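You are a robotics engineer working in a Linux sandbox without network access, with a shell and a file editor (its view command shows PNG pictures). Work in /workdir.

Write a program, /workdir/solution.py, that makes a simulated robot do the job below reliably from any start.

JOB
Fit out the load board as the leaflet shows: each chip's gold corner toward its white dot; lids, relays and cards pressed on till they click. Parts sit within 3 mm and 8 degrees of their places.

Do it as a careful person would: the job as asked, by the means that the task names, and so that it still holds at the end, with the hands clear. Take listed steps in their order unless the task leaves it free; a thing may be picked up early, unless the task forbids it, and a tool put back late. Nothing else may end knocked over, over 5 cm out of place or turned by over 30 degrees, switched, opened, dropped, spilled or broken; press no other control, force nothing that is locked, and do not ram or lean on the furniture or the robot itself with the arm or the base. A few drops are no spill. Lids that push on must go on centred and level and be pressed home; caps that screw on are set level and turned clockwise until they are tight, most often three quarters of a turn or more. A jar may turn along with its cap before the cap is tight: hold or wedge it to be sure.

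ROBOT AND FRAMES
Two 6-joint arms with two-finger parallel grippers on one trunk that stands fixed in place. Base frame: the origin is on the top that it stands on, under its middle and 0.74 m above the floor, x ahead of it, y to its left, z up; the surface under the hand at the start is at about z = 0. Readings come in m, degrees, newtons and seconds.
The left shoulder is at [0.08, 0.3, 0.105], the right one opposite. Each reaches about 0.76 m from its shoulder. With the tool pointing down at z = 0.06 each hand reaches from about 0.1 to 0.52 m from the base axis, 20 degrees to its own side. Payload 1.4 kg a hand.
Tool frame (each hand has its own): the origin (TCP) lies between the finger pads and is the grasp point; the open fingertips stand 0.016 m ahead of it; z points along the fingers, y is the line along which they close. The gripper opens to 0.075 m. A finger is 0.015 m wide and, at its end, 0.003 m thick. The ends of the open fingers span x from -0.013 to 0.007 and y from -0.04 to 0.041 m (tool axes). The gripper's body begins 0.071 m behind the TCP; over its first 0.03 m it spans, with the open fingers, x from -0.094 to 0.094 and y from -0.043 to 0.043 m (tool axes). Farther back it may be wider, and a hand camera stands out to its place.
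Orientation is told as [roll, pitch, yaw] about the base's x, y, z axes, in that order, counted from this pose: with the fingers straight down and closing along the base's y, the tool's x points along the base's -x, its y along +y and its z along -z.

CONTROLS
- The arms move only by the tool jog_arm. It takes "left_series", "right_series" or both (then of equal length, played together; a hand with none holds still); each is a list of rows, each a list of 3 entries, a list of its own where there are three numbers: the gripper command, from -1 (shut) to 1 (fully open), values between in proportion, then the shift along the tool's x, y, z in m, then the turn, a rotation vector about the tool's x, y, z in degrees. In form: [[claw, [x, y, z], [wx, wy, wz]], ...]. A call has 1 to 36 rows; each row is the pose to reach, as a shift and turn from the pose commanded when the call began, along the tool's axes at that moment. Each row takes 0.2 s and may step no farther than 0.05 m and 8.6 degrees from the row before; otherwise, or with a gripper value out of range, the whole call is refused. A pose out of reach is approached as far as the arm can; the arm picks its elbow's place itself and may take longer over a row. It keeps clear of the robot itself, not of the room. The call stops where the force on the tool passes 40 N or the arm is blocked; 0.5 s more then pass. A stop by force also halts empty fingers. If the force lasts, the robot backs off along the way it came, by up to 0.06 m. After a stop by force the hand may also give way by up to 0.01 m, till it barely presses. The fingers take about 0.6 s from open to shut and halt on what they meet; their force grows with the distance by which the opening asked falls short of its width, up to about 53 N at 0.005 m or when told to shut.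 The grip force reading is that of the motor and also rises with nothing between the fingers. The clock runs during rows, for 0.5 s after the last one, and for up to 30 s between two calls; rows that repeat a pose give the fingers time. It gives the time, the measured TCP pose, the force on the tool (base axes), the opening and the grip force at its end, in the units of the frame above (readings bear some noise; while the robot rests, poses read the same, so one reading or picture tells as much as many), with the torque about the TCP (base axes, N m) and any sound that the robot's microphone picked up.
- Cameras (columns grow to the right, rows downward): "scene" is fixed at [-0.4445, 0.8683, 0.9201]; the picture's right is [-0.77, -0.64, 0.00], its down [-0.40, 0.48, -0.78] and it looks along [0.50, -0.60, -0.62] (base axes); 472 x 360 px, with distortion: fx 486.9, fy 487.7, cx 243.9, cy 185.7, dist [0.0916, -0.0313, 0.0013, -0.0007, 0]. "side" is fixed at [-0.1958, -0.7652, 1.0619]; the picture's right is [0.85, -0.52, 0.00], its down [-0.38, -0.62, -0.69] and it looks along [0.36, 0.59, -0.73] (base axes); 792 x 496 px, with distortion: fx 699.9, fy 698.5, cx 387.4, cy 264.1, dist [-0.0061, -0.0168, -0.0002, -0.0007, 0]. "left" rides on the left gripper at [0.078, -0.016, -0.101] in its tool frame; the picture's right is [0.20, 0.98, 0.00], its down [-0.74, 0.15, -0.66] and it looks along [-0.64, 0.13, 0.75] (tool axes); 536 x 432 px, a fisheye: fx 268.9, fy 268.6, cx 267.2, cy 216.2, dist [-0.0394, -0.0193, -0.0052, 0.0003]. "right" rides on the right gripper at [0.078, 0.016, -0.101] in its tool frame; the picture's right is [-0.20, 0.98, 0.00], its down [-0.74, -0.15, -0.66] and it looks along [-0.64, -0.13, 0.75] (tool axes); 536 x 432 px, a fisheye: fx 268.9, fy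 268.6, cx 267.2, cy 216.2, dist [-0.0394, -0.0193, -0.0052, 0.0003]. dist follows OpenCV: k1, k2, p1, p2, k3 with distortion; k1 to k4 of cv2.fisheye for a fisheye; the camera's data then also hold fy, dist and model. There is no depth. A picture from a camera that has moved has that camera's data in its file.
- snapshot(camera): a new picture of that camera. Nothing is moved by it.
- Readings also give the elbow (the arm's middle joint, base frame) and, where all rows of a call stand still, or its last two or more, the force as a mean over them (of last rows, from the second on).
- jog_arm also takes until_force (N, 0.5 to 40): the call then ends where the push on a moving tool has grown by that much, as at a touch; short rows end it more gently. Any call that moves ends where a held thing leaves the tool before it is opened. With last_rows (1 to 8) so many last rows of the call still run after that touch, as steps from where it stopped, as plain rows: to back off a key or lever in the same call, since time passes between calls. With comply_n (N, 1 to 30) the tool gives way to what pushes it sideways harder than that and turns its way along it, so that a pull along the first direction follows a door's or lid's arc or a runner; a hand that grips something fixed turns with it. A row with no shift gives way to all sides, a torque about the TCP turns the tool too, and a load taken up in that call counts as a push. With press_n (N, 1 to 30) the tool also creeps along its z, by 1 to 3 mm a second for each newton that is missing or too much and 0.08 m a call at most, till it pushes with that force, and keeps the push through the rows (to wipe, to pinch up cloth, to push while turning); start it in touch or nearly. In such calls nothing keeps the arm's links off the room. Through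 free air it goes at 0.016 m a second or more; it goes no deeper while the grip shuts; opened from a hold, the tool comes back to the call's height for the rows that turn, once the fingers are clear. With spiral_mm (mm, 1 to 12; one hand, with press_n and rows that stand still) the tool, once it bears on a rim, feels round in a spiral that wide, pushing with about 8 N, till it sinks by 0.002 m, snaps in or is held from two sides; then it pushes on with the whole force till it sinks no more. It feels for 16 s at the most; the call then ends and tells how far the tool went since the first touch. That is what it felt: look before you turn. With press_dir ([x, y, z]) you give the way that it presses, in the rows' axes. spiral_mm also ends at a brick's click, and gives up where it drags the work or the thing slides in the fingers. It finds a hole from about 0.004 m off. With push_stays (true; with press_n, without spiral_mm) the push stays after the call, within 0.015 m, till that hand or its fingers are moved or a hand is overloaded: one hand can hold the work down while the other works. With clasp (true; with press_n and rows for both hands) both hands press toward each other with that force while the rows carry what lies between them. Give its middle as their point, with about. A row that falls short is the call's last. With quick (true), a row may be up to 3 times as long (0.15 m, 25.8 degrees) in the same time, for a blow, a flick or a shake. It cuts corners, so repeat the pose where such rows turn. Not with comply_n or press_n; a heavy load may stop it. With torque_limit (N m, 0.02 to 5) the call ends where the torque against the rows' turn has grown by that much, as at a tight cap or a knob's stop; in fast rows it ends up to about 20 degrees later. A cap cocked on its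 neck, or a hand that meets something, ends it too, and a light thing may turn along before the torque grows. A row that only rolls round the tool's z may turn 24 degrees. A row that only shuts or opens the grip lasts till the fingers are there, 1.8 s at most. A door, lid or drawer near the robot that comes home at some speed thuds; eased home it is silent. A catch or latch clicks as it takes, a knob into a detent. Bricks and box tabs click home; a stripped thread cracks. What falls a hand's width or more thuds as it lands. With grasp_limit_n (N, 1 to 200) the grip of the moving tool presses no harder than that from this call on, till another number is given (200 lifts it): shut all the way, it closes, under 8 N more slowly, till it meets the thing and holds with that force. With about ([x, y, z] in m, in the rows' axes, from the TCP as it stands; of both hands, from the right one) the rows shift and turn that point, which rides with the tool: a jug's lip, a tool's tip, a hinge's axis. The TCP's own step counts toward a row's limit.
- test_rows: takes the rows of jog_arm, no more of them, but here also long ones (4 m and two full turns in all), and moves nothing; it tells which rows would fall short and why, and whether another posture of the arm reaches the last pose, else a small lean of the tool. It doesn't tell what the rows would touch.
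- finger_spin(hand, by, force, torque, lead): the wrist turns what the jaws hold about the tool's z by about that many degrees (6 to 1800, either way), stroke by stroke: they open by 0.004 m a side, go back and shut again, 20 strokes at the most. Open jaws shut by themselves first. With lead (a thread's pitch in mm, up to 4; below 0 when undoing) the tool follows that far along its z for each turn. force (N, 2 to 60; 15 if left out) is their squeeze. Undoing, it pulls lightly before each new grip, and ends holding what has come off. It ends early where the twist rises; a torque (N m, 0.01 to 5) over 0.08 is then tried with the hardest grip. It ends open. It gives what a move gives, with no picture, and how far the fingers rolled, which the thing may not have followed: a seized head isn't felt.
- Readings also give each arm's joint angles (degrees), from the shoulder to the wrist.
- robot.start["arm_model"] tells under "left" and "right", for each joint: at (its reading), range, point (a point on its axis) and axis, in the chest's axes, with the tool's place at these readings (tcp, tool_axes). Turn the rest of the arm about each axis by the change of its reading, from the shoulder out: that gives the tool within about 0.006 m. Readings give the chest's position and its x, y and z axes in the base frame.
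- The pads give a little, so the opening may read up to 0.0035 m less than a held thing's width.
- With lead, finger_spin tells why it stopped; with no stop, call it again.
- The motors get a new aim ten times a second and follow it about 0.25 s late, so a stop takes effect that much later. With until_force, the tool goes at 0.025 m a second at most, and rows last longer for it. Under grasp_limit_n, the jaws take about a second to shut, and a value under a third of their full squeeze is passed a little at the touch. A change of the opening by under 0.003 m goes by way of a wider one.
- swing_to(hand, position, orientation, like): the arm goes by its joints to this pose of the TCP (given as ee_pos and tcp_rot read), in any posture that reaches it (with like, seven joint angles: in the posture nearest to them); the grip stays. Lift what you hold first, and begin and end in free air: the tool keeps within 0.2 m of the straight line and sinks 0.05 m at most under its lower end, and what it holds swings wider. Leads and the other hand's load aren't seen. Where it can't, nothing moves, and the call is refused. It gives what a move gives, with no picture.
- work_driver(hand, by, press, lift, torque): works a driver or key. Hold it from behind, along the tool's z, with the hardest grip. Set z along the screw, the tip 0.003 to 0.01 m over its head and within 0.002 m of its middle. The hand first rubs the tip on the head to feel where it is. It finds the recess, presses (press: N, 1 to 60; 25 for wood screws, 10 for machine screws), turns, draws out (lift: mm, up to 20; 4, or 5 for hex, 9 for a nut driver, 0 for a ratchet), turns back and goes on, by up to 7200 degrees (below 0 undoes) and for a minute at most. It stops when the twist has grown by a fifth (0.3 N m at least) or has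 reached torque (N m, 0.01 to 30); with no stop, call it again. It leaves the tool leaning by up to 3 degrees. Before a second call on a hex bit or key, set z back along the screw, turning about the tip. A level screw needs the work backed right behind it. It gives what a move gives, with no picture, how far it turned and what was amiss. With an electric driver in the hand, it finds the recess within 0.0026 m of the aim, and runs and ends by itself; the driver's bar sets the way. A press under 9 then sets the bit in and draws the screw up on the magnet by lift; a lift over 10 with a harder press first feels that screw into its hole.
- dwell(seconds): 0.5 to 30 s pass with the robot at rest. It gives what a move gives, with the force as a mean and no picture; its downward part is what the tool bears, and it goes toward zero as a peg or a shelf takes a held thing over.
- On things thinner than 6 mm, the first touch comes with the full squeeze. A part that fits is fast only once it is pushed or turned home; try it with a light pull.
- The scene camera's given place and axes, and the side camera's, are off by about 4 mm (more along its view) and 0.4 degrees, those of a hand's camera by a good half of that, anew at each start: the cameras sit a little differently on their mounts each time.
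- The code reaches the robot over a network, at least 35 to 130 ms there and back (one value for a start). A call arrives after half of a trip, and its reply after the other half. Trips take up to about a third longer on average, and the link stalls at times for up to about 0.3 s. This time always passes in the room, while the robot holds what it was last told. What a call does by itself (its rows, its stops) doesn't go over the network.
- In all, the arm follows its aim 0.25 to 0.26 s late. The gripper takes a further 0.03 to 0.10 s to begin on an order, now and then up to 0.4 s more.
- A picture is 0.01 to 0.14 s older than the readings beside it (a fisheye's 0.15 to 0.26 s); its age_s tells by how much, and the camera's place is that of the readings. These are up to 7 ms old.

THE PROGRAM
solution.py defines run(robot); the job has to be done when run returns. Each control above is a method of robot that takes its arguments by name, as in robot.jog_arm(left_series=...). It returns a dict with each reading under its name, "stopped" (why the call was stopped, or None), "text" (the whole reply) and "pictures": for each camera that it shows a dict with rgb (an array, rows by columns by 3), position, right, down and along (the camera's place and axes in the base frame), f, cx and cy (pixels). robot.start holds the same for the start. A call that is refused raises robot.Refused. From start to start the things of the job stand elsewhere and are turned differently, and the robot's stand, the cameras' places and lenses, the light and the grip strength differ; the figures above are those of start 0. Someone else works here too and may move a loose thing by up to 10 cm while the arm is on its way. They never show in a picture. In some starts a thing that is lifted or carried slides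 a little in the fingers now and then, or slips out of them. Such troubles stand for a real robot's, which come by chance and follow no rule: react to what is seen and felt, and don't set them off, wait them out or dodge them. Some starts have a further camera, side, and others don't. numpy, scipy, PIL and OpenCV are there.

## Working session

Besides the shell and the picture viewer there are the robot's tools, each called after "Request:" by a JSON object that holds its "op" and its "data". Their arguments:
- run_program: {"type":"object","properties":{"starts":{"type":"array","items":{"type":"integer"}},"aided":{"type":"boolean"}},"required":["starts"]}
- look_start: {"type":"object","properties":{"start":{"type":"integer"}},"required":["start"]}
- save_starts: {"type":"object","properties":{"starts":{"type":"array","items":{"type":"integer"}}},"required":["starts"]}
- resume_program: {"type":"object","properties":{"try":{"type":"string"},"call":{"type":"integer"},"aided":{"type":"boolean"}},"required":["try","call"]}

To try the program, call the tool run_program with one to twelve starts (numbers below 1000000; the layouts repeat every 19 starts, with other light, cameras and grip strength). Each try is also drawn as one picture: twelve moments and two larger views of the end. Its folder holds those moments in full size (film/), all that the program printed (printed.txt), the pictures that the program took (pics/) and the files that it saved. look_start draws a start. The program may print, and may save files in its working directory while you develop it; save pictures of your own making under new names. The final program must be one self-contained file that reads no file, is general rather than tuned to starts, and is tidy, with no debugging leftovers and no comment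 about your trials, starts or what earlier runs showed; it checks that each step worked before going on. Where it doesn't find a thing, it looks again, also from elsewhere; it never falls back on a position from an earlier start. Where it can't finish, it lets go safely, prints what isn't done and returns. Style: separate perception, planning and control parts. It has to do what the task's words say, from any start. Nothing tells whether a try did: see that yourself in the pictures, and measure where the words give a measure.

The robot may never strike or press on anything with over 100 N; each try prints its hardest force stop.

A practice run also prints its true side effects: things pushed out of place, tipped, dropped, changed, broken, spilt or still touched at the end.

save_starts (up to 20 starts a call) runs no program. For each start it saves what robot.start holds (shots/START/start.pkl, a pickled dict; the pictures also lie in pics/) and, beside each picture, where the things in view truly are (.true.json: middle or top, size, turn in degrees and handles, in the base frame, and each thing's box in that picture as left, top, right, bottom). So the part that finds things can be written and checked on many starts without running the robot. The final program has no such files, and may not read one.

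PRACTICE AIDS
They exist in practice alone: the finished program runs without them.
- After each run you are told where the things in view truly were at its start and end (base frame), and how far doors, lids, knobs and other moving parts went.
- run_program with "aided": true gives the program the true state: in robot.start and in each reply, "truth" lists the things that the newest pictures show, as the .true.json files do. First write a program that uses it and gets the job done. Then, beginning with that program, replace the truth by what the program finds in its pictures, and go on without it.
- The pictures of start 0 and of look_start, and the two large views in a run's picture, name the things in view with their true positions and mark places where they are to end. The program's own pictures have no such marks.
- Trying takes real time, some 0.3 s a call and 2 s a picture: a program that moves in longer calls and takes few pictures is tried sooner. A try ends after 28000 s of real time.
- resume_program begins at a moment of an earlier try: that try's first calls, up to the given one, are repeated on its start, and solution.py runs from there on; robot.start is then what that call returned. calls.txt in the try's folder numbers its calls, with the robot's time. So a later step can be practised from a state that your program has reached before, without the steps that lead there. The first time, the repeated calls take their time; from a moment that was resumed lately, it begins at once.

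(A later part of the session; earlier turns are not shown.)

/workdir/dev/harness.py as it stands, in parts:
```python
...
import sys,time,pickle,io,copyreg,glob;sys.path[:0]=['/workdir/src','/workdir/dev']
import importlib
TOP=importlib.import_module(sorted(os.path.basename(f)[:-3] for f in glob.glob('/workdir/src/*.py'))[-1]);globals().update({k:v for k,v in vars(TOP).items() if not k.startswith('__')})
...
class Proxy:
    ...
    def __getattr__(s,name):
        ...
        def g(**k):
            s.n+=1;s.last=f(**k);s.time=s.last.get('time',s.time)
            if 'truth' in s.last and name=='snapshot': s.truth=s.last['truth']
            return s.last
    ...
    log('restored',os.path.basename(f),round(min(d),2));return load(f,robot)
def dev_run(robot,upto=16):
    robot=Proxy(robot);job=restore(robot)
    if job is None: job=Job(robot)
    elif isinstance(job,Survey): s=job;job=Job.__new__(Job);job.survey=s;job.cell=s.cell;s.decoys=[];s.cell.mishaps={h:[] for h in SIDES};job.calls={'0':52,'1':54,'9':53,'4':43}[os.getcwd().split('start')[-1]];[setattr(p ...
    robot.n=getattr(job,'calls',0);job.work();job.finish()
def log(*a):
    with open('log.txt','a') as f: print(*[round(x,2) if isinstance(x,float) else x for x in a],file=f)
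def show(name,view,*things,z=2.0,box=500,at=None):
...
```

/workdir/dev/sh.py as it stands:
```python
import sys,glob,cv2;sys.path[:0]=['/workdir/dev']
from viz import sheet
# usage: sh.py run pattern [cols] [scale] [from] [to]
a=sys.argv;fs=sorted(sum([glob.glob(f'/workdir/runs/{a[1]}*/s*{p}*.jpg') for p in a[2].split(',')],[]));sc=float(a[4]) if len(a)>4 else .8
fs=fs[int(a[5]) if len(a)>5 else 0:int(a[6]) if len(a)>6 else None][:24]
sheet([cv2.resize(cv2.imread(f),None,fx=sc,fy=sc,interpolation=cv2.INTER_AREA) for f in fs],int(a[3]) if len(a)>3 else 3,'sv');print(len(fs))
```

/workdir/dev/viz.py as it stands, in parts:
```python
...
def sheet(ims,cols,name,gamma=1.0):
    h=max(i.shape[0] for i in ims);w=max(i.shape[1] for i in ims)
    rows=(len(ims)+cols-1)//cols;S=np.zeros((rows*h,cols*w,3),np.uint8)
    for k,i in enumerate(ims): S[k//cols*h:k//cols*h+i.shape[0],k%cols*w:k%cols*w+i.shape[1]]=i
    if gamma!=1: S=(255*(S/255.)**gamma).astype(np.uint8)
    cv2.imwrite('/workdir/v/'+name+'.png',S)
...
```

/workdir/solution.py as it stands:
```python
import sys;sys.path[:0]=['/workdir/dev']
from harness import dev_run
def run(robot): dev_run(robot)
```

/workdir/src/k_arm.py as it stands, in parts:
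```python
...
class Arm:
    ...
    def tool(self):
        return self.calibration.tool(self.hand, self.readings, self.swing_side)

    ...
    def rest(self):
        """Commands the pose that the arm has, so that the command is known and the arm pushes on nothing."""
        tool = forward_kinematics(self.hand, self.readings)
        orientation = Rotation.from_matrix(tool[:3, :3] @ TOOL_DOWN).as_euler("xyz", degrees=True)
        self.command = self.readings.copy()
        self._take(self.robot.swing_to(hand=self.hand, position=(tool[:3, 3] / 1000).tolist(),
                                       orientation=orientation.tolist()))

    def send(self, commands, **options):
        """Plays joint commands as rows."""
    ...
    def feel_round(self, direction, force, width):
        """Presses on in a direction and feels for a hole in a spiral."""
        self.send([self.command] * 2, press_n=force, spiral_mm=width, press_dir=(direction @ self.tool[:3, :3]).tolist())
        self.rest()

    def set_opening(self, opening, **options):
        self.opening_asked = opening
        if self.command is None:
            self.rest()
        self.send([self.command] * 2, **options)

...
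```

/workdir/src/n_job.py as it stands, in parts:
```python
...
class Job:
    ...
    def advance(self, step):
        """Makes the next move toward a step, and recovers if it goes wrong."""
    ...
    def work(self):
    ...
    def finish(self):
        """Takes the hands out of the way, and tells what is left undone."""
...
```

```bash
cd /workdir; grep -v -E '^  board fit|^  now|^   press|^  held|^  board|^ down|^ closed' runs/022_start1/log.txt | cut -c1-170 | head -190
```

```text
restored 014_start1_survey@117.5.pkl 0.5
contact block on site 1 at [189. 321.   9.] left 0.6 ('final', 1, 0, 56, 72)
 inspect 2.38 [ 0.73  1.28 -0.65 -0.62  0.78 -0.02]
  in [ 0.25  0.28 22.2 ] 30.0 [0.9, -0.4, 0.5]
  home [-0.4  -0.45  0.19] [1.8, -0.7, 3.7]
  released [-0.5  -0.35  0.29] False
 SEAT contact block on site 1 2.47 [-0.05 -0.21  0.39 -0.12 -0.44 -0.04]
 TRUTH [-1. -0. -1.] 90.0 0 [0.013, 0.03]
CK 0 call 78 t 159.6 cpu 6
contact block on site 2 at [286. 311.   8.] left 0.7 ('final', 7, 8, 56, 72)
 inspect 2.39 [-0.91  0.31  0.23 -0.42 -0.76 -0.07]
  in [-0.09 -0.03 20.25] 30.0 [0.0, 0.0, 0.6]
  home [ 0.4   0.26 -0.3 ] [0.5, -2.2, 3.1]
  released [ 0.5   0.36 -0.2 ] False
 SEAT contact block on site 2 2.41 [-0.87 -0.3   0.88 -0.29  0.02 -0.3 ]
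 TRUTH [-2. -0. -1.] 90.0 0 [0.013, 0.03]
CK 1 call 98 t 191.8 cpu 10
chip nest on site 1 at [143. 125.   8.] left 0.5 ('final', 0, 0, 56, 72)
 inspect 2.36 [ 0.51  0.35 -0.27  0.01  0.39  0.05]
  in [ 0.31  0.33 11.93] 20.0 [-0.3, 0.8, 1.7]
  home [-0.35 -0.27 -0.24] [-1.1, 0.0, 3.5]
  released [-0.51 -0.26 -0.06] False
 SEAT chip nest on site 1 2.34 [-0.07 -0.26 -0.1   0.26 -0.46 -0.23]
 TRUTH [-1. -0. -1.] -90.0 0 [0.023, 0.036]
CK 2 call 119 t 220.3 cpu 13
chip nest on site 2 at [391. 371.   6.] left 0.6 ('final', 8, 8, 56, 72)
 inspect 2.46 [0.18 0.18 0.23 0.27 0.08 0.05]
  in [-0.09  0.41 10.77] 20.0 [1.0, -1.4, 0.9]
  home [-0.22  0.21 -0.2 ] [-0.3, 0.1, 2.2]
  released [-0.25  0.29 -0.1 ] False
 SEAT chip nest on site 2 2.3 [-0.15  0.03  0.09  0.29 -0.27 -0.03]
 TRUTH [-2. -0. -1.] 90.0 0 [0.023, 0.036]
CK 3 call 140 t 252.1 cpu 15
chip on site 1 at [ 299. -258.   25.] right 1.3 ('final', 0, 0, 27, 43)
 inspect 2.22 [-1.05  1.58 -0.59 -0.31 -0.16 -0.23]
  in [0.34 0.06 1.32] 6.2 [2.1, 3.6, 4.7]
  home [ 0.48 -0.15  1.44] [1.4, 3.9, 3.2]
  pushed [0.23 0.06 0.95] [1.4, 2.9, 6.1]
  released [ 0.21 -0.12  1.25] False
 SEAT chip on site 1 2.39 [ 0.27  0.28 -0.42  0.15 -0.19 -0.13]
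 TRUTH [-1. -0. -1.] -90.0 0 [0.03, 0.035]
CK 4 call 164 t 294.4 cpu 20
chip on site 2 at [ 299. -305.   26.] right 0.8 ('stage [ 301. -304.   22.]', 0, 0, 27, 43)
 inspect 2.16 [ 0.47  0.36 -0.78  0.15  0.36 -0.14]
 set down [ 0.1  -0.9   0.49 -0.12  0.11  0.26] [-0.9  -0.1   0.49]
chip on site 2 at [ 300. -304.   24.] right 1.3 ('final', 0, 0, 27, 43)
 inspect 2.27 [-0.4   0.36  1.47 -0.05 -0.16  0.54]
  in [-0.15 -0.14 -0.82] 6.2 [0.6, -0.5, 1.9]
  home [-0.16  0.16 -0.92] [1.2, 2.3, 4.6]
  released [-0.36  0.22 -0.73] False
 SEAT chip on site 2 2.37 [ 0.41 -0.28 -0.7  -0.48 -0.24 -0.17]
 TRUTH [-2. -1. -1.] -90.0 0 [0.03, 0.035]
CK 5 call 196 t 358.7 cpu 38
socket lid on site 1 at [307. 207.   5.] left 0.7 ('final', 0, 0, 56, 72)
 inspect 2.35 [-1.14  1.71 -0.53 -0.18 -0.04 -0.05]
  in [ 0.12 -0.33  0.82] 7.0 [1.2, 0.6, 3.5]
  home [ 0.15 -0.31  0.63] [1.4, -1.0, 3.9]
  released [ 0.17 -0.18 -0.25] True
 SEAT socket lid on site 1 2.18 [ 0.41  0.08 -0.35 -0.35 -0.58 -0.28]
 TRUTH [-1. -0. -1.] 90.0 0 [0.036, 0.045]
CK 6 call 220 t 396.9 cpu 41
socket lid on site 2 at [414.  23.   5.] left 1.4 ('final', 15, 15, 42, 58)
 inspect 2.39 [-0.36 -0.1  -0.54 -0.27 -0.25 -0.07]
  in [ 0.63 -0.37  0.73] 7.0 [0.3, -0.7, 1.8]
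  home [ 0.68 -0.45  0.54] [1.2, -2.2, 3.9]
  released [ 1.02  0.14 -0.56] True
 SEAT socket lid on site 2 2.06 [ 0.19 -0.8  -0.7  -0.62  0.2  -0.11]
 TRUTH [-2. -0. -1.] -90.0 0 [0.036, 0.045]
CK 7 call 245 t 428.1 cpu 43
heat sink on site 1 at [ 393. -120.   15.] right 0.5 ('final', 0, 0, 32, 48)
 inspect 2.33 [-1.53  0.56 -0.85  0.41  0.62 -0.01]
  in [ 0.28 -0.57  0.04] 10.0 [0.3, 0.9, 1.3]
  home [ 0.19 -0.03 -0.47] [-0.6, 0.0, 3.1]
  released [ 0.19 -0.03 -0.37] False
 SEAT heat sink on site 1 2.17 [ 0.04  0.24 -0.54 -0.34  0.29 -0.  ]
 TRUTH [-1. -0. -1.] 26.0 0 [0.035, 0.063]
CK 8 call 268 t 468.2 cpu 46
heat sink on site 2 at [ 163. -344.   16.] right 0.5 ('final', 0, 0, 32, 48)
 inspect 2.25 [-0.11 -0.66 -2.1  -0.92 -0.1   0.03]
  in [-0.73 -0.29  1.41] 10.0 [0.4, 0.0, 0.8]
  home [-0.24  0.02 -1.08] [1.6, -0.6, 1.3]
  released [-0.24  0.02 -1.08] False
 SEAT heat sink on site 2 2.43 [-0.2  -0.44 -1.03 -0.3  -0.18  0.  ]
 TRUTH [-2. -0. -1.] 142.0 0 [0.035, 0.063]
CK 9 call 291 t 503.1 cpu 48
orange relay in K1 at [  91. -112.   15.] left 0.4 ('final', 0, 0, 16, 32)
 inspect 2.12 [ 1.04  0.58  0.02 -0.14 -0.46 -0.97]
  in [1.18 0.18 7.34] 8.0 [2.1, -3.1, 6.0]
  pushed [ 0.96 -0.19  5.06] [1.9, -3.6, 9.0]
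TROUBLE Stopped('stopped in row 2 (left hand): it sank and bears again, or is held from two sides; the commanded pose is now the measured one')
 set down [-0.35  0.06  1.03 -0.29 -0.02  0.05] [-0.06 -0.35  1.03]
orange relay in K1 at [160. -20.  15.] left 0.4 ('final', 0, 0, 21, 37)
 inspect 2.48 [-1.55 -0.5   0.35  0.23  0.48  0.55]
  in [-0.33 -1.01  5.66] 8.0 [3.6, -2.6, 5.7]
  pushed [ 0.16 -0.46  3.4 ] [2.5, -0.9, 8.5]
  home [-0.13 -0.83  3.89] [-0.4, 0.9, 3.6]
  released [-0.35 -0.48  0.79] True
 SEAT orange relay in K1 2.5 [-0.21 -0.24  0.88 -0.32  0.36 -0.37]
 TRUTH [-1. -1. -0.] 90.0 1 [0.014, 0.044]
CK 10 call 344 t 597.6 cpu 55
white relay in K2 at [ 183. -270.   15.] right 0.4 ('final', 0, 0, 16, 32)
 inspect 2.23 [-0.3   0.11  0.08  0.08 -0.1   0.13]
  in [1.02 0.57 5.78] 8.0 [3.9, 3.3, 3.4]
  pushed [0.37 0.34 4.48] [0.4, 0.5, 5.1]
  home [0.27 0.59 4.78] [1.5, 1.0, 4.2]
  released [-0.33  0.53 -0.33] True
 SEAT white relay in K2 2.23 [-0.19 -0.77  1.67  1.   -0.42 -0.1 ]
 TRUTH [-1. -1.  0.] -90.0 1 [0.014, 0.045]
CK 11 call 372 t 641.6 cpu 57
orange relay in K3 at [ 263. -403.   16.] right 0.4 ('final', 1, 0, 21, 37)
 inspect 2.43 [ 0.48  0.85  0.59  0.21 -0.85  0.76]
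  in [-0.12  0.94  6.41] 8.0 [3.5, 3.0, 5.3]
  pushed [-0.2   0.81  4.41] [1.8, 0.8, 8.1]
  home [-0.49  1.31  4.8 ] [1.5, 0.9, 5.6]
  released [-1.01  1.22  1.01] True
 SEAT orange relay in K3 2.42 [-0.25  0.41  1.07  0.5   0.48  1.12]
 TRUTH [-2. -1. -0.] 91.0 1 [0.015, 0.044]
CK 12 call 394 t 674.6 cpu 60
orange relay in K4 at [ 539. -314.   15.] right 0.8 ('final', 16, 15, 21, 37)
 inspect 2.54 [-1.11 -1.25  0.03  0.12  1.23 -0.69]
  in [0.24 1.42 6.1 ] 8.0 [1.0, -1.0, 5.3]
  pushed [0.2  1.03 4.31] [0.0, -0.5, 7.9]
  home [0.85 0.54 4.61] [0.3, 1.2, 6.6]
  released [0.42 0.2  0.93] True
 SEAT orange relay in K4 2.35 [0.43 0.25 0.58 0.28 0.45 0.03]
 TRUTH [-2. -1.  0.] 90.0 2 [0.015, 0.045]
CK 13 call 420 t 713.2 cpu 63
red card in J1 at [ 353. -411.    5.] right 0.7 ('stage [412. -79.   1.]', 0, 0, 56, 72)
 inspect 2.64 [ 0.95  1.32 -0.47  1.   -0.01 -0.52]
 set down [ 0.57  1.82  0.2   0.18 -0.19 -0.18] [-0.57 -0.05  1.83]
red card in J1 at [411. -56.   4.] left 5.7 ('final', 37, 45, 56, 72)
 inspect 2.18 [ 0.41  1.72  4.63 -1.02 -0.84  0.58]
  in [-0.65 -1.65 11.06] 10.0 [-2.0, 5.7, 8.1]
  pushed [-0.22 -0.94  8.46] [-1.2, 4.8, 10.5]
TROUBLE Stopped('stopped in row 2 (left hand): it sank and bears again, or is held from two sides; the commanded pose is now the measured one')
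 set down [ 1.31  4.06 -1.68  0.8  -0.38  0.13] [-1.31 -2.21  3.8 ]
red card in J1 at [411. -59.   4.] left 7.7 ('final', 37, 45, 56, 72)
 inspect 2.11 [-0.76  2.88  1.01 -0.94 -1.51  0.44]
  in [-0.08 -2.09 10.67] 10.0 [-1.3, 5.7, 7.2]
  pushed [ 0.44 -1.2   8.55] [-1.4, 5.6, 10.4]
TROUBLE Stopped('stopped in row 2 (left hand): it sank and bears again, or is held from two sides; the commanded pose is now the measured one')
 set down [ 1.74  3.5  -0.32  0.49 -0.32  0.08] [-1.74 -0.79  3.43]
red card in J1 at [410. -57.   4.] left 9.7 ('final', 37, 45, 56, 72)
 inspect 2.16 [-2.37  2.14  0.07 -0.95 -0.24  0.37]
  in [-0.22  0.19  0.52] 10.0 [-0.1, -0.4, 0.4]
  home [-1.03  0.4  -2.49] [0.2, -0.4, 1.2]
  released [-0.55  0.51 -4.39] False
 top press left 0.0
 top press left 0.0
 SEAT red card in J1 0.77 [-0.02  0.26 -0.08  0.2   0.83 -1.35]
 SEAT red card in J1 0.99 [ 0.    0.55  0.75 -0.18 -0.04 -0.93]
 SEAT red card in J1 1.29 [-1.52  1.37  0.68  2.91  2.14  0.85]
 TRUTH [ -2.  -6. -11.] 89.0 113 [0.013, 0.043]
CK 14 call 556 t 965.0 cpu 89
yellow card in J2 at [ 151. -114.    4.] right 2.6 ('stage [412. -33.   1.]', 15, 15, 56, 72)
 inspect 2.59 [ 0.99  1.28 -0.85 -0.01 -0.32 -0.56]
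TROUBLE Stopped('the fingers met something')
yellow card in J2 at [ 150. -115.    5.] right 1.6 ('stage [144.  -4.   1.]', 8, 8, 56, 72)
 inspect 2.67 [ 0.31 -0.43  0.63  0.42  0.02  0.43]
 set down [-2.04  2.61 -1.8   0.51  0.05 -0.3 ] [-2.95  0.06  2.34]
yellow card in J2 at [156. -19.   4.] right 5.3 ('final', 30, 52, 56, 72)
 inspect 2.1 [ 0.46  1.4   1.69 -1.67 -0.76  0.17]
TROUBLE Stopped('the fingers met something')
yellow card in J2 at [157. -20.   6.] right 6.6 ('final', 36, 45, 56, 72)
 inspect 1.92 [-0.95  0.98  3.91  0.09  2.28 -0.83]
  in [-3.78  6.98  8.18] 10.0 [0.6, -0.2, 2.9]
  pushed [-3.72  6.08  6.52] [-0.4, -0.4, 7.1]
  spiral [-4.76  8.28  7.97] [-0.5, 0.4, -1.6]
  in [0.8  5.38 8.24] 10.0 [-0.5, 2.3, 1.3]
  pushed [0.36 4.49 6.2 ] [0.7, 3.6, 6.2]
  home [0.64 5.65 7.35] [-0.9, 1.4, 4.4]
  released [1.7  6.28 7.64] False
 top press right 0.0
 top press right 0.0
 SEAT yellow card in J2 1.52 [-1.66  0.14 -1.44 -1.69 -1.    1.3 ]
 TRUTH [ -3.  14. -15.] 89.0 64 [0.008, 0.041]
CK 15 call 679 t 1146.5 cpu 108
```

View /workdir/runs/022_start1/film.png

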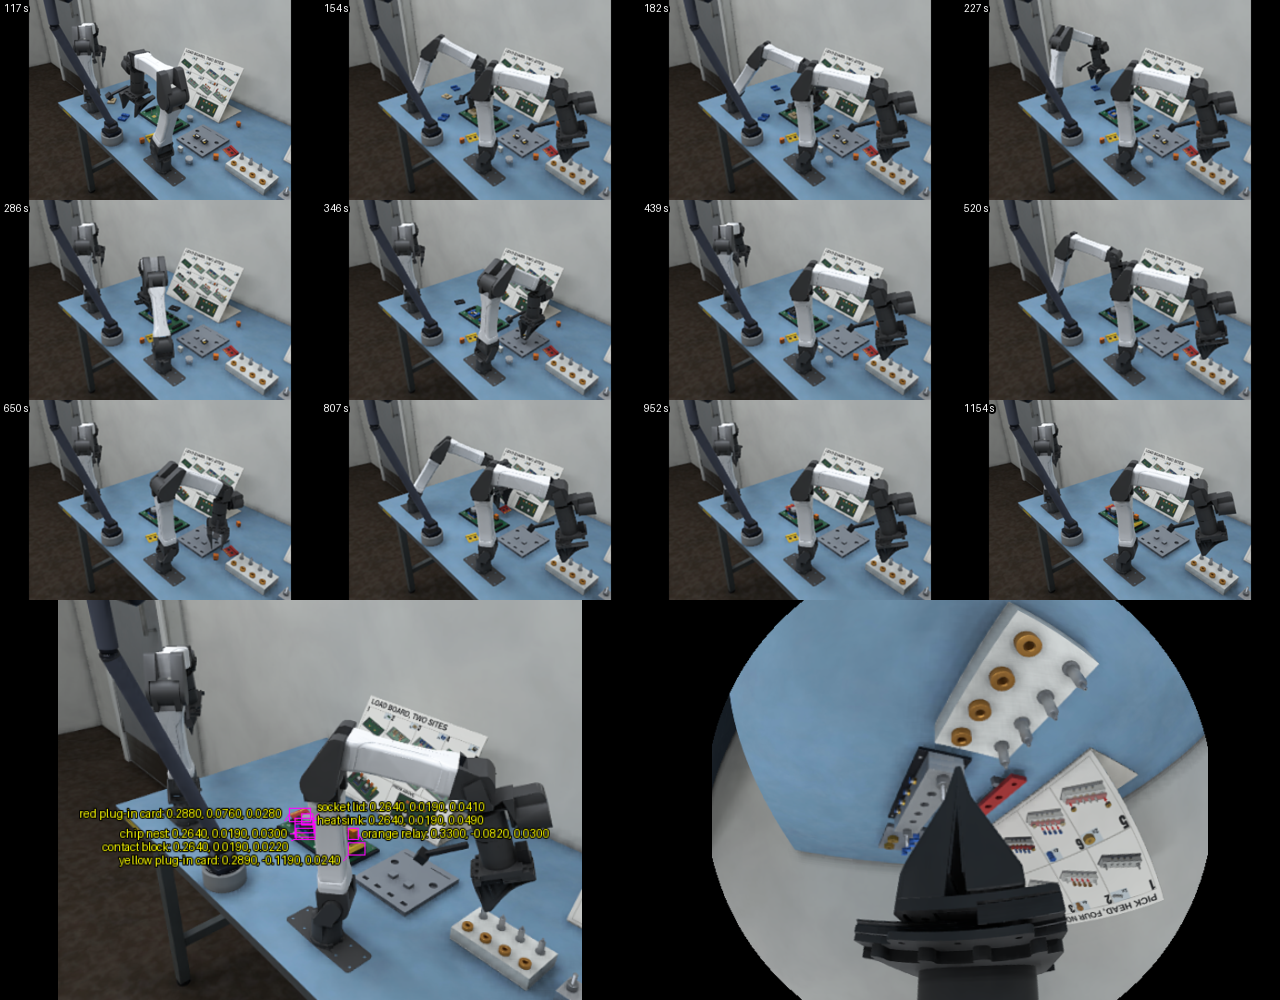

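```bash
cd /workdir; awk '/^red card in J1 at \[411. -56/,0' runs/022_start1/log.txt | cut -c1-150 | head -120; python dev/sh.py 022 'card' 6 0.45 0 24
```

```text
red card in J1 at [411. -56.   4.] left 5.7 ('final', 37, 45, 56, 72)
 inspect 2.18 [ 0.41  1.72  4.63 -1.02 -0.84  0.58]
 down [ 0.14 -0.26 -0.31 -0.07  0.11  0.06]
 closed 54.7 [-1.85  0.91  0.3   0.02 -0.37  0.36]
  held 0.74 133 [-0.24  0.   -0.38  0.07 -1.43 -0.03]
  board fit 0.8 671
  board [-1.07  0.92 -0.38  0.14 -0.05 -0.04]
  now [-1.34  0.44 14.79] 0.22
  now [-1.68 -0.76 14.75] 0.48
  now [-0.17  0.04 13.14] 0.2
  held 0.75 133 [-0.31  0.    0.41  0.03  0.1  -0.01]
  board fit 0.78 663
  board [-0.54 -0.77 -0.29 -0.06 -0.01 -0.05]
  now [-0.13  0.37 12.22] 0.51
  in [-0.65 -1.65 11.06] 10.0 [-2.0, 5.7, 8.1]
  pushed [-0.22 -0.94  8.46] [-1.2, 4.8, 10.5]
TROUBLE Stopped('stopped in row 2 (left hand): it sank and bears again, or is held from two sides; the commanded pose is now the measured one')
  held 0.78 120 [ 0.1   0.    0.59 -0.03  2.84  0.04]
 set down [ 1.31  4.06 -1.68  0.8  -0.38  0.13] [-1.31 -2.21  3.8 ]
red card in J1 at [411. -59.   4.] left 7.7 ('final', 37, 45, 56, 72)
 inspect 2.11 [-0.76  2.88  1.01 -0.94 -1.51  0.44]
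 down [-0.16 -0.33 -0.66 -0.27  0.19 -0.28]
 closed 54.7 [-0.85 -0.21 -0.4  -0.31  0.1  -0.2 ]
  held 0.76 134 [ 0.62 -0.    0.29 -0.01 -0.6   0.08]
  board fit 0.8 697
  board [-0.97  0.16 -0.32  0.06 -0.17 -0.05]
  now [-0.54  0.51 13.65] 0.21
  now [-0.95 -0.03 13.13] 0.55
  now [-0.84  0.13 12.72] 0.46
  held 0.76 134 [-0.18  0.    0.22  0.05  0.07 -0.02]
  board fit 0.79 626
  board [-1.6  -0.47 -0.28  0.1   0.09 -0.14]
  now [ 0.73  0.73 12.65] 0.34
  now [ 0.45  0.57 12.54] 0.62
  now [ 0.49  0.52 12.55] 0.25
  in [-0.08 -2.09 10.67] 10.0 [-1.3, 5.7, 7.2]
  pushed [ 0.44 -1.2   8.55] [-1.4, 5.6, 10.4]
TROUBLE Stopped('stopped in row 2 (left hand): it sank and bears again, or is held from two sides; the commanded pose is now the measured one')
  held 0.78 120 [ 0.1   0.    0.58 -0.02  2.73  0.  ]
 set down [ 1.74  3.5  -0.32  0.49 -0.32  0.08] [-1.74 -0.79  3.43]
red card in J1 at [410. -57.   4.] left 9.7 ('final', 37, 45, 56, 72)
 inspect 2.16 [-2.37  2.14  0.07 -0.95 -0.24  0.37]
 down [ 1.11 -0.59  0.75  0.11  0.14 -0.17]
 closed 55.0 [ 1.63 -0.73  1.37  0.13  0.04 -0.13]
  held 0.87 88 [-1.8  -0.    3.39  0.01 11.73 -0.01]
  board fit 0.79 683
  board [-1.33  0.78 -0.21  0.11 -0.16  0.08]
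  now [-1.13 -0.59 11.67] 0.2
  now [-1.21  0.51  9.73] 0.51
  now [-0.58  0.84 12.01] 0.37
  held 0.9 88 [ 0.1  -0.   -0.41  0.01  0.6  -0.01]
  board fit 0.83 546
  board [-0.13 -0.36  0.18 -0.05 -0.08 -0.06]
  now [ 1.21 -0.17 13.48] 0.16
  now [ 0.44 -0.98 13.17] 0.12
  now [-0.38 -0.2  10.71] 0.24
  in [-0.22  0.19  0.52] 10.0 [-0.1, -0.4, 0.4]
  home [-1.03  0.4  -2.49] [0.2, -0.4, 1.2]
   press [288.87  90.93  69.04] [0.9, 0.8, 4.9] False
   press [288.91  91.93  67.76] [-0.3, 0.3, 8.6] False
  released [-0.55  0.51 -4.39] False
 top press left 0.0
  board fit 0.65 695
   press [289.71  84.96  69.28] [0.2, 0.6, 2.1] False
   press [290.54  86.4   61.64] [-0.1, -0.3, 1.1] False
   press [292.66  87.53  54.35] [0.0, 0.4, 2.4] False
   press [294.95  89.21  47.98] [0.1, 0.8, 1.5] False
   press [295.2   90.55  44.02] [-1.1, 0.8, 3.0] False
   press [295.37  90.84  43.54] [-0.4, 1.2, 7.4] False
   press [295.68  91.15  42.56] [-1.5, 0.0, 10.7] False
 top press left 0.0
  board fit 0.66 695
   press [288.29  84.18  69.13] [-0.5, 0.4, 0.9] False
   press [290.81  84.9   62.22] [-0.4, 0.4, 1.1] False
   press [291.76  86.96  54.42] [0.8, -0.2, 1.4] False
   press [294.21  88.17  47.33] [-0.5, 0.3, 1.4] False
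   press [294.91  89.19  44.  ] [-2.5, 1.8, 3.1] False
   press [295.28  89.46  43.72] [-0.9, 1.2, 7.5] False
   press [295.6   89.75  42.93] [-0.1, 0.6, 10.6] False
  board fit 0.67 571
 SEAT red card in J1 0.77 [-0.02  0.26 -0.08  0.2   0.83 -1.35]
  board fit 0.8 828
 SEAT red card in J1 0.99 [ 0.    0.55  0.75 -0.18 -0.04 -0.93]
  board fit 0.73 612
 SEAT red card in J1 1.29 [-1.52  1.37  0.68  2.91  2.14  0.85]
 TRUTH [ -2.  -6. -11.] 89.0 113 [0.013, 0.043]
CK 14 call 556 t 965.0 cpu 89
yellow card in J2 at [ 151. -114.    4.] right 2.6 ('stage [412. -33.   1.]', 15, 15, 56, 72)
 inspect 2.59 [ 0.99  1.28 -0.85 -0.01 -0.32 -0.56]
 down [ 0.93  3.64 -1.62 -0.77 -0.31 -0.15]
TROUBLE Stopped('the fingers met something')
yellow card in J2 at [ 150. -115.    5.] right 1.6 ('stage [144.  -4.   1.]', 8, 8, 56, 72)
 inspect 2.67 [ 0.31 -0.43  0.63  0.42  0.02  0.43]
 down [ 0.39  1.87 -1.43 -0.63 -0.12  0.11]
 closed 55.3 [ 0.29  1.29 -1.63 -0.44 -0.11  0.07]
  held 0.84 296 [-0.12 -0.04 -1.53  0.26 -0.44 -0.37]
 set down [-2.04  2.61 -1.8   0.51  0.05 -0.3 ] [-2.95  0.06  2.34]
yellow card in J2 at [156. -19.   4.] right 5.3 ('final', 30, 52, 56, 72)
 inspect 2.1 [ 0.46  1.4   1.69 -1.67 -0.76  0.17]
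 down [-3.33  1.25 -0.52 -0.24 -0.62 -0.03]
TROUBLE Stopped('the fingers met something')
yellow card in J2 at [157. -20.   6.] right 6.6 ('final', 36, 45, 56, 72)
 inspect 1.92 [-0.95  0.98  3.91  0.09  2.28 -0.83]
 down [-3.   -0.43  0.42 -0.05 -0.64 -0.19]
 closed 54.4 [-2.55 -0.29  0.58 -0.09 -0.54 -0.23]
  held 0.77 131 [ 2.13 -0.   -1.59  0.24 -1.65 -0.31]
  board fit 0.8 659
  board [-1.22 -0.61 -1.73 -0.56 -0.25  0.08]
  now [-2.27  2.89 17.43] 1.56
  now [-2.81  3.37 17.63] 1.52
  now [-3.65  3.28 17.43] 1.51
  held 0.81 118 [ 0.69 -0.   -0.86  0.05  0.47 -0.02]
  board fit 0.75 704
  board [-0.38  0.1  -0.83 -0.11 -0.01  0.07]
  now [-2.72  4.89 18.4 ] 2.01
  now [-2.86  5.33 15.48] 2.41
  now [-3.94  5.06 16.65] 2.28
  held 0.82 119 [ 0.38 -0.   -0.53  0.06  0.18 -0.01]
  board fit 0.75 700
  board [ 0.67 -0.54  0.29  0.01  0.06 -0.09]
24
```

View /workdir/v/sv.png

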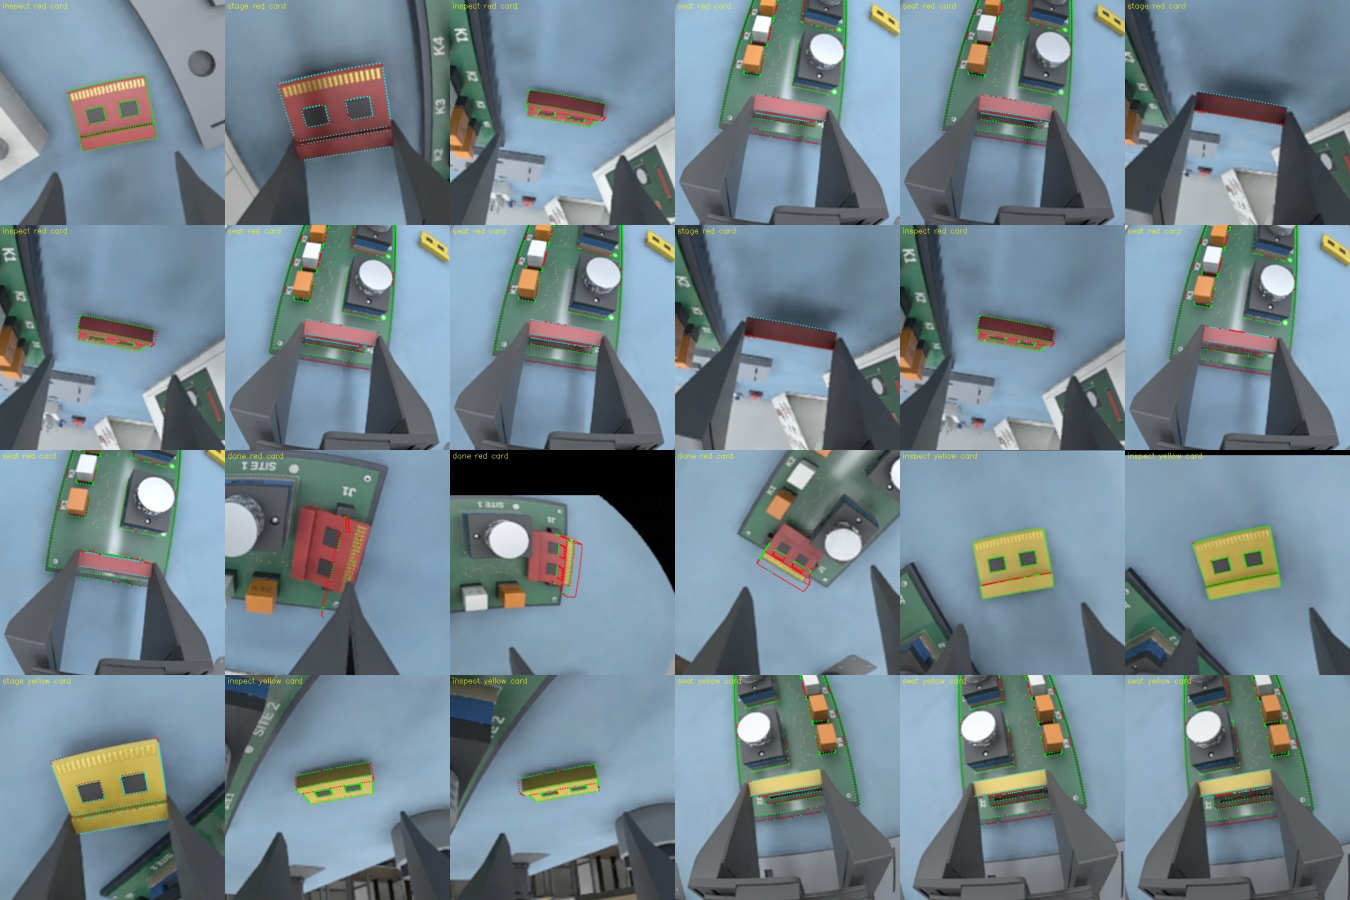

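```bash
cd /workdir; ls runs/022_start1 | head -5; ls runs/022_start1/film runs/022_start1/pics | head -30; sed -n '556,600p' runs/022_start1/calls.txt | cut -c1-200
```

```text
calls.txt
film
film.png
log.txt
pics
runs/022_start1/film:
00_117s.png
01_154s.png
02_182s.png
03_227s.png
04_286s.png
05_346s.png
06_439s.png
07_520s.png
08_650s.png
09_807s.png
10_952s.png
11_1154s.png

runs/022_start1/pics:
071_right.json
071_right.png
076_left.json
076_left.png
085_left.json
085_left.png
089_left.json
089_left.png
099_left.json
099_left.png
103_left.json
103_left.png
110_left.json
110_left.png
115_left.json
556 965.0 s snapshot
557 970.4 s jog_arm
558 973.2 s jog_arm
559 973.3 s snapshot
560 975.6 s jog_arm
561 976.5 s jog_arm
562 977.5 s jog_arm
563 978.5 s jog_arm
564 979.4 s jog_arm
565 981.0 s jog_arm
566 985.0 s jog_arm
567 986.6 s jog_arm
568 986.7 s snapshot
569 988.9 s jog_arm
570 989.9 s jog_arm
571 990.9 s jog_arm
572 992.5 s jog_arm
573 993.7 s jog_arm
574 999.5 s jog_arm
575 999.5 s snapshot
576 1000.7 s jog_arm
577 1001.7 s jog_arm
578 1002.7 s jog_arm
579 1003.6 s jog_arm
580 1004.6 s jog_arm
581 1006.0 s jog_arm
582 1007.8 s jog_arm
583 1015.2 s jog_arm
584 1015.3 s snapshot
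585 1017.3 s jog_arm
586 1018.3 s jog_arm
587 1019.2 s jog_arm
588 1020.2 s jog_arm
589 1021.2 s jog_arm
590 1022.8 s jog_arm
591 1024.7 s jog_arm
592 1025.9 s jog_arm
593 1025.9 s snapshot
594 1027.9 s jog_arm
595 1028.9 s jog_arm
596 1029.8 s jog_arm
597 1031.0 s jog_arm
598 1032.2 s jog_arm
599 1040.8 s jog_arm
600 1042.4 s jog_arm
```

```bash
cd /workdir; python - <<'E'
import sys,glob,cv2;sys.path[:0]=['/workdir/dev']
from viz import sheet
fs=sorted(glob.glob('runs/022_start1/s*seat*card*.jpg'));print([f[-28:] for f in fs])
ims=[cv2.resize(cv2.imread(f)[170:330,130:370],None,fx=2.6,fy=2.6,interpolation=cv2.INTER_CUBIC) for f in (fs[1],fs[5],fs[6],fs[-1])]
sheet(ims,2,'sv')
E
```

```text
['tart1/s066_seat_red_card.jpg', 'tart1/s067_seat_red_card.jpg', 'tart1/s070_seat_red_card.jpg', 'tart1/s071_seat_red_card.jpg', 'tart1/s074_seat_red_card.jpg', 'tart1/s075_seat_red_card.jpg', 't1/s084_seat_yellow_card.jpg', 't1/s085_seat_yellow_card.jpg', 't1/s086_seat_yellow_card.jpg', 't1/s087_seat_yellow_card.jpg', 't1/s088_seat_yellow_card.jpg', 't1/s089_seat_yellow_card.jpg', 't1/s090_seat_yellow_card.jpg', 't1/s091_seat_yellow_card.jpg']
```

View /workdir/v/sv.png

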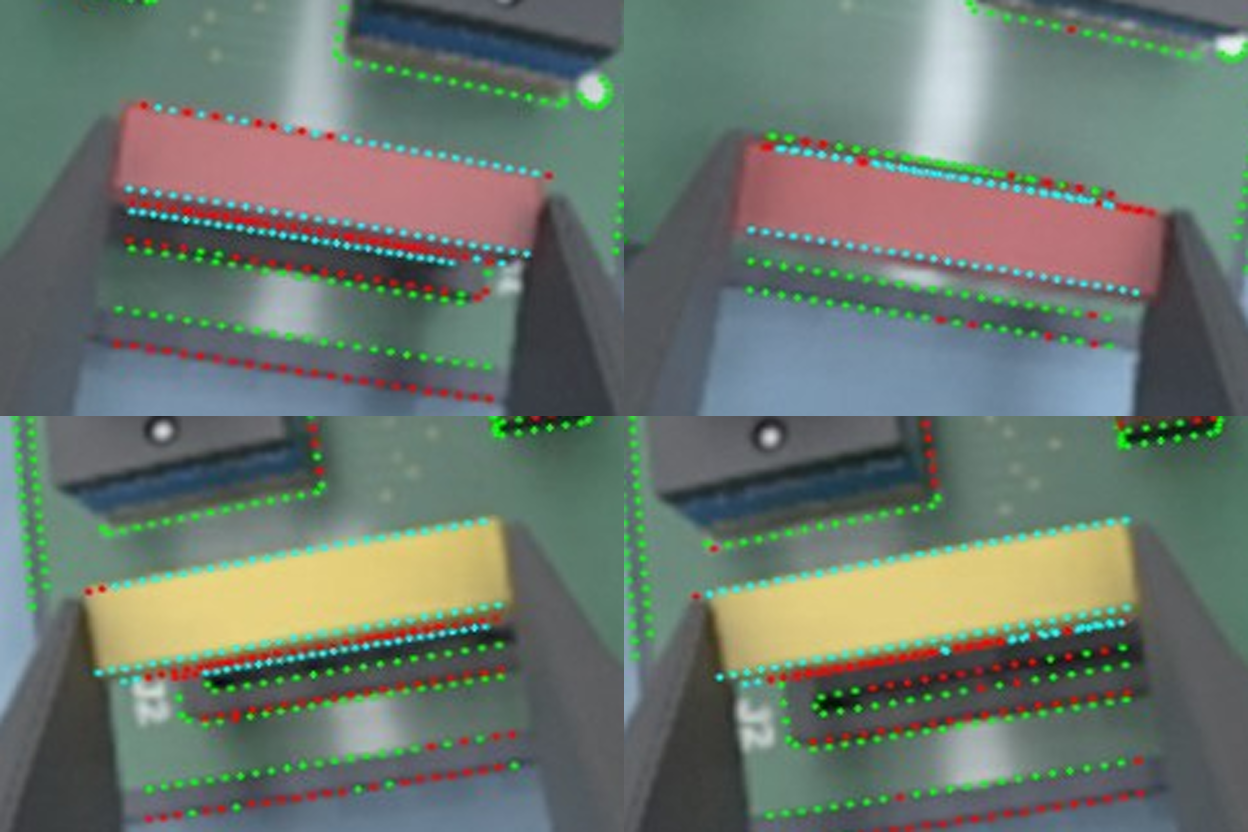

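```bash
cd /workdir; python - <<'E'
p='dev/harness.py';s=open(p).read()
s=s.replace('''            if 'truth' in s.last and name''','''            r=s.last
            if name!='snapshot':
                h=k.get('hand') or ('left' if 'left_series' in k else 'right')
                tx=[l for l in r['text'].split('\\n') if not l.startswith(('left_','right_','chest','time')) and 'joints allow' not in l]
                with open('trace.txt','a') as o: print(s.n,s.time,name[:3],h[0],len(k.get(h+'_series',[])),{a:b for a,b in k.items() if 'series' not in a and name=='jog_arm'} or '',r[h+'_joint angles'],'P',[round(1000*x) for x in r[h+'_ee_pos']],'F',r[h+'_wrist_force'],'M',r[h+'_moment'],'w',round(1000*r[h+'_width'],1),*[t[:150] for t in tx],file=o)
            else:
                with open('trace.txt','a') as o: print(s.n,'snap',[l for l in r['text'].split('\\n') if 'heard' in l] or '',file=o)
            builtins.NCALL=s.n
            if 'truth' in s.last and name''').replace("import importlib","import importlib,builtins;builtins.NCALL=0")
s=s.replace("print(*[round(x,2) if isinstance(x,float) else x for x in a],file=f)","print(*[round(x,2) if isinstance(x,float) else x for x in a],'#%d'%NCALL,file=f)")
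s=s.replace("robot.n=getattr(job,'calls',0);job.work();job.finish()","robot.n=getattr(job,'calls',0)\n    if hook: return hook(job,robot)\n    job.work();job.finish()").replace("def dev_run(robot,upto=16)","def dev_run(robot,hook=None)")
open(p,'w').write(s)
p='src/k_arm.py';s=open(p).read()
a=s.index('        self.send([self.command] * 2, press_n');b=s.index('    def set_opening')
s=s[:a]+'''        try:
            self.send([self.command] * 2, press_n=force, spiral_mm=width, press_dir=(direction @ self.tool[:3, :3]).tolist())
        except Stopped:
            pass
        self.rest()

'''+s[b:]
open(p,'w').write(s)
open('solution.py','w').write('''import sys;sys.path[:0]=['/workdir/dev']
from harness import *
def hook(job,robot):
    for i in range(3): job.advance(STEPS[15])
def run(robot): dev_run(robot,hook)
''')
E
```

```text
(no output)
```

Request:
{"op": "resume_program", "data": {"try": "022_start1", "call": 556, "aided": true}}

```text
start 1: the program ran to its end; ended at 1038 s after 40 calls; force stops 0; side effects: none; picture: runs/023_start1/film.png
truly, at the start (base frame, m): contact block middle [0.285, 0.311, 0.009], turned 99.0 degrees; chip nest middle [0.142, 0.125, 0.007], turned -151.0 degrees; set-up chip middle [0.297, -0.258, 0.025], turned -90.0 degrees; heat sink middle [0.392, -0.121, 0.014], turned -3.0 degrees; contact block middle [0.187, 0.321, 0.009], turned 45.0 degrees; chip nest middle [0.39, 0.371, 0.007], turned 82.0 degrees; set-up chip middle [0.297, -0.306, 0.025], turned 0.0 degrees; heat sink middle [0.161, -0.345, 0.014], turned 141.0 degrees; socket lid middle [0.412, 0.022, 0.005], turned -71.0 degrees; socket lid middle [0.305, 0.207, 0.005], turned 162.0 degrees; orange relay middle [0.538,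 -0.315, 0.015], turned 60.0 degrees; white relay middle [0.181, -0.27, 0.015], turned -87.0 degrees; orange relay middle [0.089, -0.112, 0.015], turned -18.0 degrees; orange relay middle [0.262, -0.403, 0.015], turned 134.0 degrees; red plug-in card middle [0.352, -0.412, 0.004], turned -17.0 degrees; yellow plug-in card middle [0.149, -0.114, 0.004], turned 75.0 degrees
truly, at the end (base frame, m): contact block middle [0.264, -0.069, 0.022], turned 90.0 degrees; chip nest middle [0.196, 0.01, 0.007], turned -89.0 degrees; set-up chip middle [0.264, 0.019, 0.033], turned -90.0 degrees; heat sink middle [0.264, 0.019, 0.049], turned 26.0 degrees; contact block middle [0.264, 0.019, 0.022], turned 90.0 degrees; chip nest middle [0.264, -0.069, 0.03], turned 90.0 degrees; set-up chip middle [0.264, -0.07, 0.033], turned -90.0 degrees; heat sink middle [0.264, -0.069, 0.049], turned 142.0 degrees; socket lid middle [0.264, -0.069, 0.041], turned -90.0 degrees; socket lid middle [0.264, 0.019, 0.042], turned 90.0 degrees; orange relay middle [0.331, -0.086, 0.034], turned 90.0 degrees; white relay middle [0.33, -0.006, 0.029], turned -90.0 degrees; orange relay middle [0.33, 0.032, 0.029], turned 91.0 degrees; orange relay middle [0.33, -0.044, 0.029], turned 89.0 degrees; red plug-in card middle [0.414, -0.058, 0.004], turned 91.0 degrees; yellow plug-in card middle [0.41, -0.052, 0.014], turned 91.0 degrees
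```

```bash
cd /workdir; cut -c1-140 runs/023_start1/log.txt | head -30; cut -c1-200 runs/023_start1/trace.txt | head -40
```

```text
restored 022_start1_14@965.0.pkl 14.9 #0
yellow card in J2 at [ 151. -114.    4.] right 2.6 ('stage [412. -33.   1.]', 15, 15, 56, 72) #0
 inspect 2.59 [ 0.87  1.13 -1.13 -0.24 -0.21 -0.66] #559
 down [ 0.2   0.97 -0.41 -0.37  0.02 -0.22] #562
 closed 55.4 [ 0.24  0.81 -0.4  -0.34  0.02 -0.33] #563
  held 0.89 290 [-0.07 -0.14 -0.41  0.    1.91  0.34] #566
 set down [-0.4  12.59 -6.26  2.82  0.45  0.12] [-0.4   7.89 11.64] #569
TROUBLE Stopped('the spot is taken') #569
  held 0.89 290 [-0.11 -0.01  0.22  0.1   0.66  0.12] #573
 set down [-0.6  12.15 -5.85  2.58  0.2  -0.33] [-0.6   7.43 11.26] #576
TROUBLE again Stopped('the spot is taken') #576
  held 0.89 291 [-0.05  0.    0.1   0.07  0.35  0.08] #580
 set down [-1.54 11.92 -2.36  1.65  0.13 -0.24] [-1.54  3.94 11.5 ] #583
TROUBLE again Stopped('the spot is taken') #583
  held 0.9 291 [-0.04  0.01  0.08  0.09  0.2   0.04] #587
 set down [-1.14 12.   -4.09  2.24  0.35 -0.6 ] [-1.14  5.66 11.34] #590
TROUBLE again Stopped('the spot is taken') #590
yellow card in J2 at [411. -50.  15.] right 4.2 ('final', 40, 45, 56, 72) #590
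 inspect 1.9 [ -1.73   0.12 -13.92   1.13   2.64   0.73] #593
yellow card in J2 at [410. -37.  13.] right 4.3 ('final', 41, 45, 56, 72) #593
 inspect 1.85 [ 4.25  0.25 -2.1   0.35 -5.9   2.15] #596
557 983.9 jog r 2  [59.5, 22.0, 0.0, 71.0, 78.9, 89.1, -75.4] P [292, 16, 156] F [-1.4, -1.1, -1.5] M [0.0, 0.02, -0.02] w 71.6
558 987.0 jog r 12  [68.0, 15.8, 0.0, 102.2, 75.6, 90.0, -6.9] P [154, -82, 74] F [-0.7, 0.1, 2.1] M [-0.04, -0.02, 0.01] w 71.6
559 snap 
560 989.2 jog r 7  [68.3, 17.5, 0.0, 111.8, 64.8, 90.4, -6.4] P [149, -92, 26] F [0.1, -0.2, 1.4] M [0.02, 0.02, 0.04] w 71.6
561 990.2 jog r 2  [68.1, 17.8, 0.0, 112.1, 64.3, 90.4, -6.1] P [149, -93, 23] F [0.2, -0.2, 0.7] M [0.0, 0.02, 0.0] w 71.6
562 991.2 jog r 2  [68.2, 17.8, 0.0, 112.7, 63.7, 90.7, -6.5] P [150, -94, 21] F [0.9, 0.7, 1.4] M [-0.04, 0.03, -0.01] w 71.6
563 992.9 jog r 2  [68.2, 17.8, 0.0, 112.7, 63.7, 90.7, -6.6] P [150, -94, 21] F [0.8, 0.2, 0.3] M [0.03, -0.01, -0.01] w 55.4
564 994.0 jog r 3  [68.2, 15.6, 0.0, 109.1, 69.1, 90.3, -6.7] P [150, -92, 46] F [-0.2, -0.6, -1.1] M [0.02, -0.02, -0.05] w 55.4
565 1002.5 jog r 36  [20.5, 25.4, 0.0, 98.1, 51.6, 74.1, 112.6] P [411, -78, 38] F [-0.1, 0.6, 0.6] M [-0.06, -0.01, -0.02] w 55.4
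566 snap 
567 1003.8 jog r 3  [21.5, 26.3, 0.0, 98.3, 50.7, 75.0, 112.5] P [410, -74, 30] F [-3.7, -4.1, 2.8] M [0.06, 0.06, -0.03] w 55.4
568 1004.8 jog r 2  [21.5, 26.2, 0.0, 98.3, 50.6, 75.0, 112.5] P [410, -74, 30] F [0.1, -0.6, 4.3] M [0.03, 0.08, -0.04] w 55.4
569 1005.9 jog r 3  [21.5, 26.3, 0.0, 99.0, 48.8, 74.1, 112.3] P [412, -70, 29] F [-0.2, -1.1, 7.0] M [0.05, 0.11, 0.01] w 55.4
570 1006.9 jog r 2  [21.5, 26.3, 0.0, 98.9, 49.1, 73.3, 112.4] P [410, -69, 31] F [-1.0, -0.1, 1.6] M [0.0, 0.0, 0.03] w 55.4
571 1008.1 jog r 3  [21.4, 25.8, 0.0, 96.5, 53.0, 73.0, 112.4] P [409, -69, 44] F [-0.1, -0.6, -1.8] M [-0.01, -0.01, 0.06] w 55.4
572 1009.1 jog r 2  [21.6, 25.6, 0.0, 97.1, 52.5, 75.8, 112.8] P [410, -75, 38] F [3.4, 0.5, 0.0] M [0.0, 0.04, 0.02] w 55.4
573 snap 
574 1010.4 jog r 3  [22.0, 26.3, 0.0, 97.7, 51.2, 76.1, 112.8] P [410, -73, 31] F [2.0, -0.8, 3.2] M [-0.03, 0.12, 0.07] w 55.4
575 1011.4 jog r 2  [21.5, 26.4, 0.0, 98.0, 50.6, 75.5, 112.4] P [411, -74, 30] F [0.5, -0.2, 3.9] M [0.03, 0.11, 0.07] w 55.4
576 1012.5 jog r 3  [21.8, 26.5, 0.0, 98.3, 49.8, 74.8, 112.7] P [411, -71, 29] F [0.1, -1.4, 7.8] M [0.05, 0.19, 0.07] w 55.4
577 1013.5 jog r 2  [21.7, 26.8, 0.0, 97.9, 50.2, 73.7, 112.7] P [410, -68, 30] F [2.8, 1.0, 1.0] M [-0.04, 0.05, 0.01] w 55.4
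578 1014.7 jog r 3  [21.7, 26.7, 0.0, 95.1, 54.3, 73.4, 112.7] P [410, -68, 43] F [0.0, -0.4, -1.6] M [0.01, -0.02, -0.01] w 55.4
579 1015.8 jog r 2  [21.8, 25.7, 0.0, 97.0, 52.7, 76.6, 113.0] P [410, -76, 37] F [3.5, 0.3, 0.1] M [-0.01, 0.06, -0.01] w 55.4
580 snap 
581 1016.9 jog r 2  [21.9, 26.2, 0.0, 97.6, 51.4, 76.5, 112.6] P [410, -75, 31] F [0.0, -0.5, 3.3] M [-0.02, 0.08, 0.0] w 55.4
582 1017.8 jog r 2  [21.9, 26.2, 0.0, 97.6, 51.4, 76.5, 112.6] P [410, -74, 31] F [0.8, -1.6, 3.6] M [-0.01, 0.09, 0.04] w 55.4
583 1019.0 jog r 3  [21.8, 26.1, 0.0, 98.2, 50.5, 76.0, 112.7] P [410, -74, 30] F [1.5, -2.9, 8.2] M [0.12, 0.15, 0.09] w 55.4
584 1019.9 jog r 2  [21.7, 26.0, 0.0, 98.2, 50.8, 75.5, 113.1] P [410, -74, 31] F [3.3, 0.1, 1.2] M [-0.07, 0.04, 0.0] w 55.4
585 1021.1 jog r 3  [21.7, 25.8, 0.0, 95.4, 54.7, 75.2, 113.1] P [409, -73, 44] F [0.3, 0.3, -2.1] M [-0.02, -0.05, 0.05] w 55.4
586 1022.2 jog r 2  [22.0, 25.8, 0.0, 96.0, 53.3, 77.0, 112.9] P [412, -75, 40] F [1.6, 0.8, 0.7] M [0.03, -0.03, 0.01] w 55.4
587 snap 
588 1023.5 jog r 3  [22.2, 26.5, 0.0, 97.1, 51.6, 76.6, 112.7] P [411, -73, 32] F [1.6, 0.2, 4.2] M [0.04, 0.08, 0.02] w 55.4
589 1024.4 jog r 2  [21.7, 26.6, 0.0, 97.5, 51.2, 75.9, 112.9] P [412, -74, 30] F [-0.5, -1.0, 4.3] M [0.06, 0.05, 0.05] w 55.4
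590 1025.6 jog r 3  [21.8, 26.6, 0.0, 97.8, 50.7, 75.6, 112.5] P [411, -73, 30] F [1.9, -2.4, 7.5] M [0.08, 0.19, 0.06] w 55.4
591 1027.5 jog r 2  [21.7, 26.5, 0.0, 97.8, 50.7, 74.9, 112.5] P [411, -72, 32] F [1.0, -0.1, 0.3] M [0.04, 0.06, 0.02] w 71.8
592 1035.3 jog r 35  [19.0, 20.4, 0.0, 97.6, 47.7, 50.4, -64.8] P [408, -100, 65] F [0.4, 0.1, 1.8] M [-0.01, 0.0, 0.01] w 71.8
593 snap 
594 1037.1 jog r 2  [19.0, 20.4, 0.0, 97.6, 47.7, 50.4, -64.8] P [408, -100, 65] F [0.0, 0.4, 1.2] M [0.01, 0.03, -0.02] w 71.8
595 1038.0 jog r 2  [20.3, 21.9, 0.0, 96.7, 47.0, 49.3, -66.0] P [410, -87, 62] F [-2.9, -1.1, -0.8] M [-0.03, 0.06, -0.02] w 71.8
596 snap 
```

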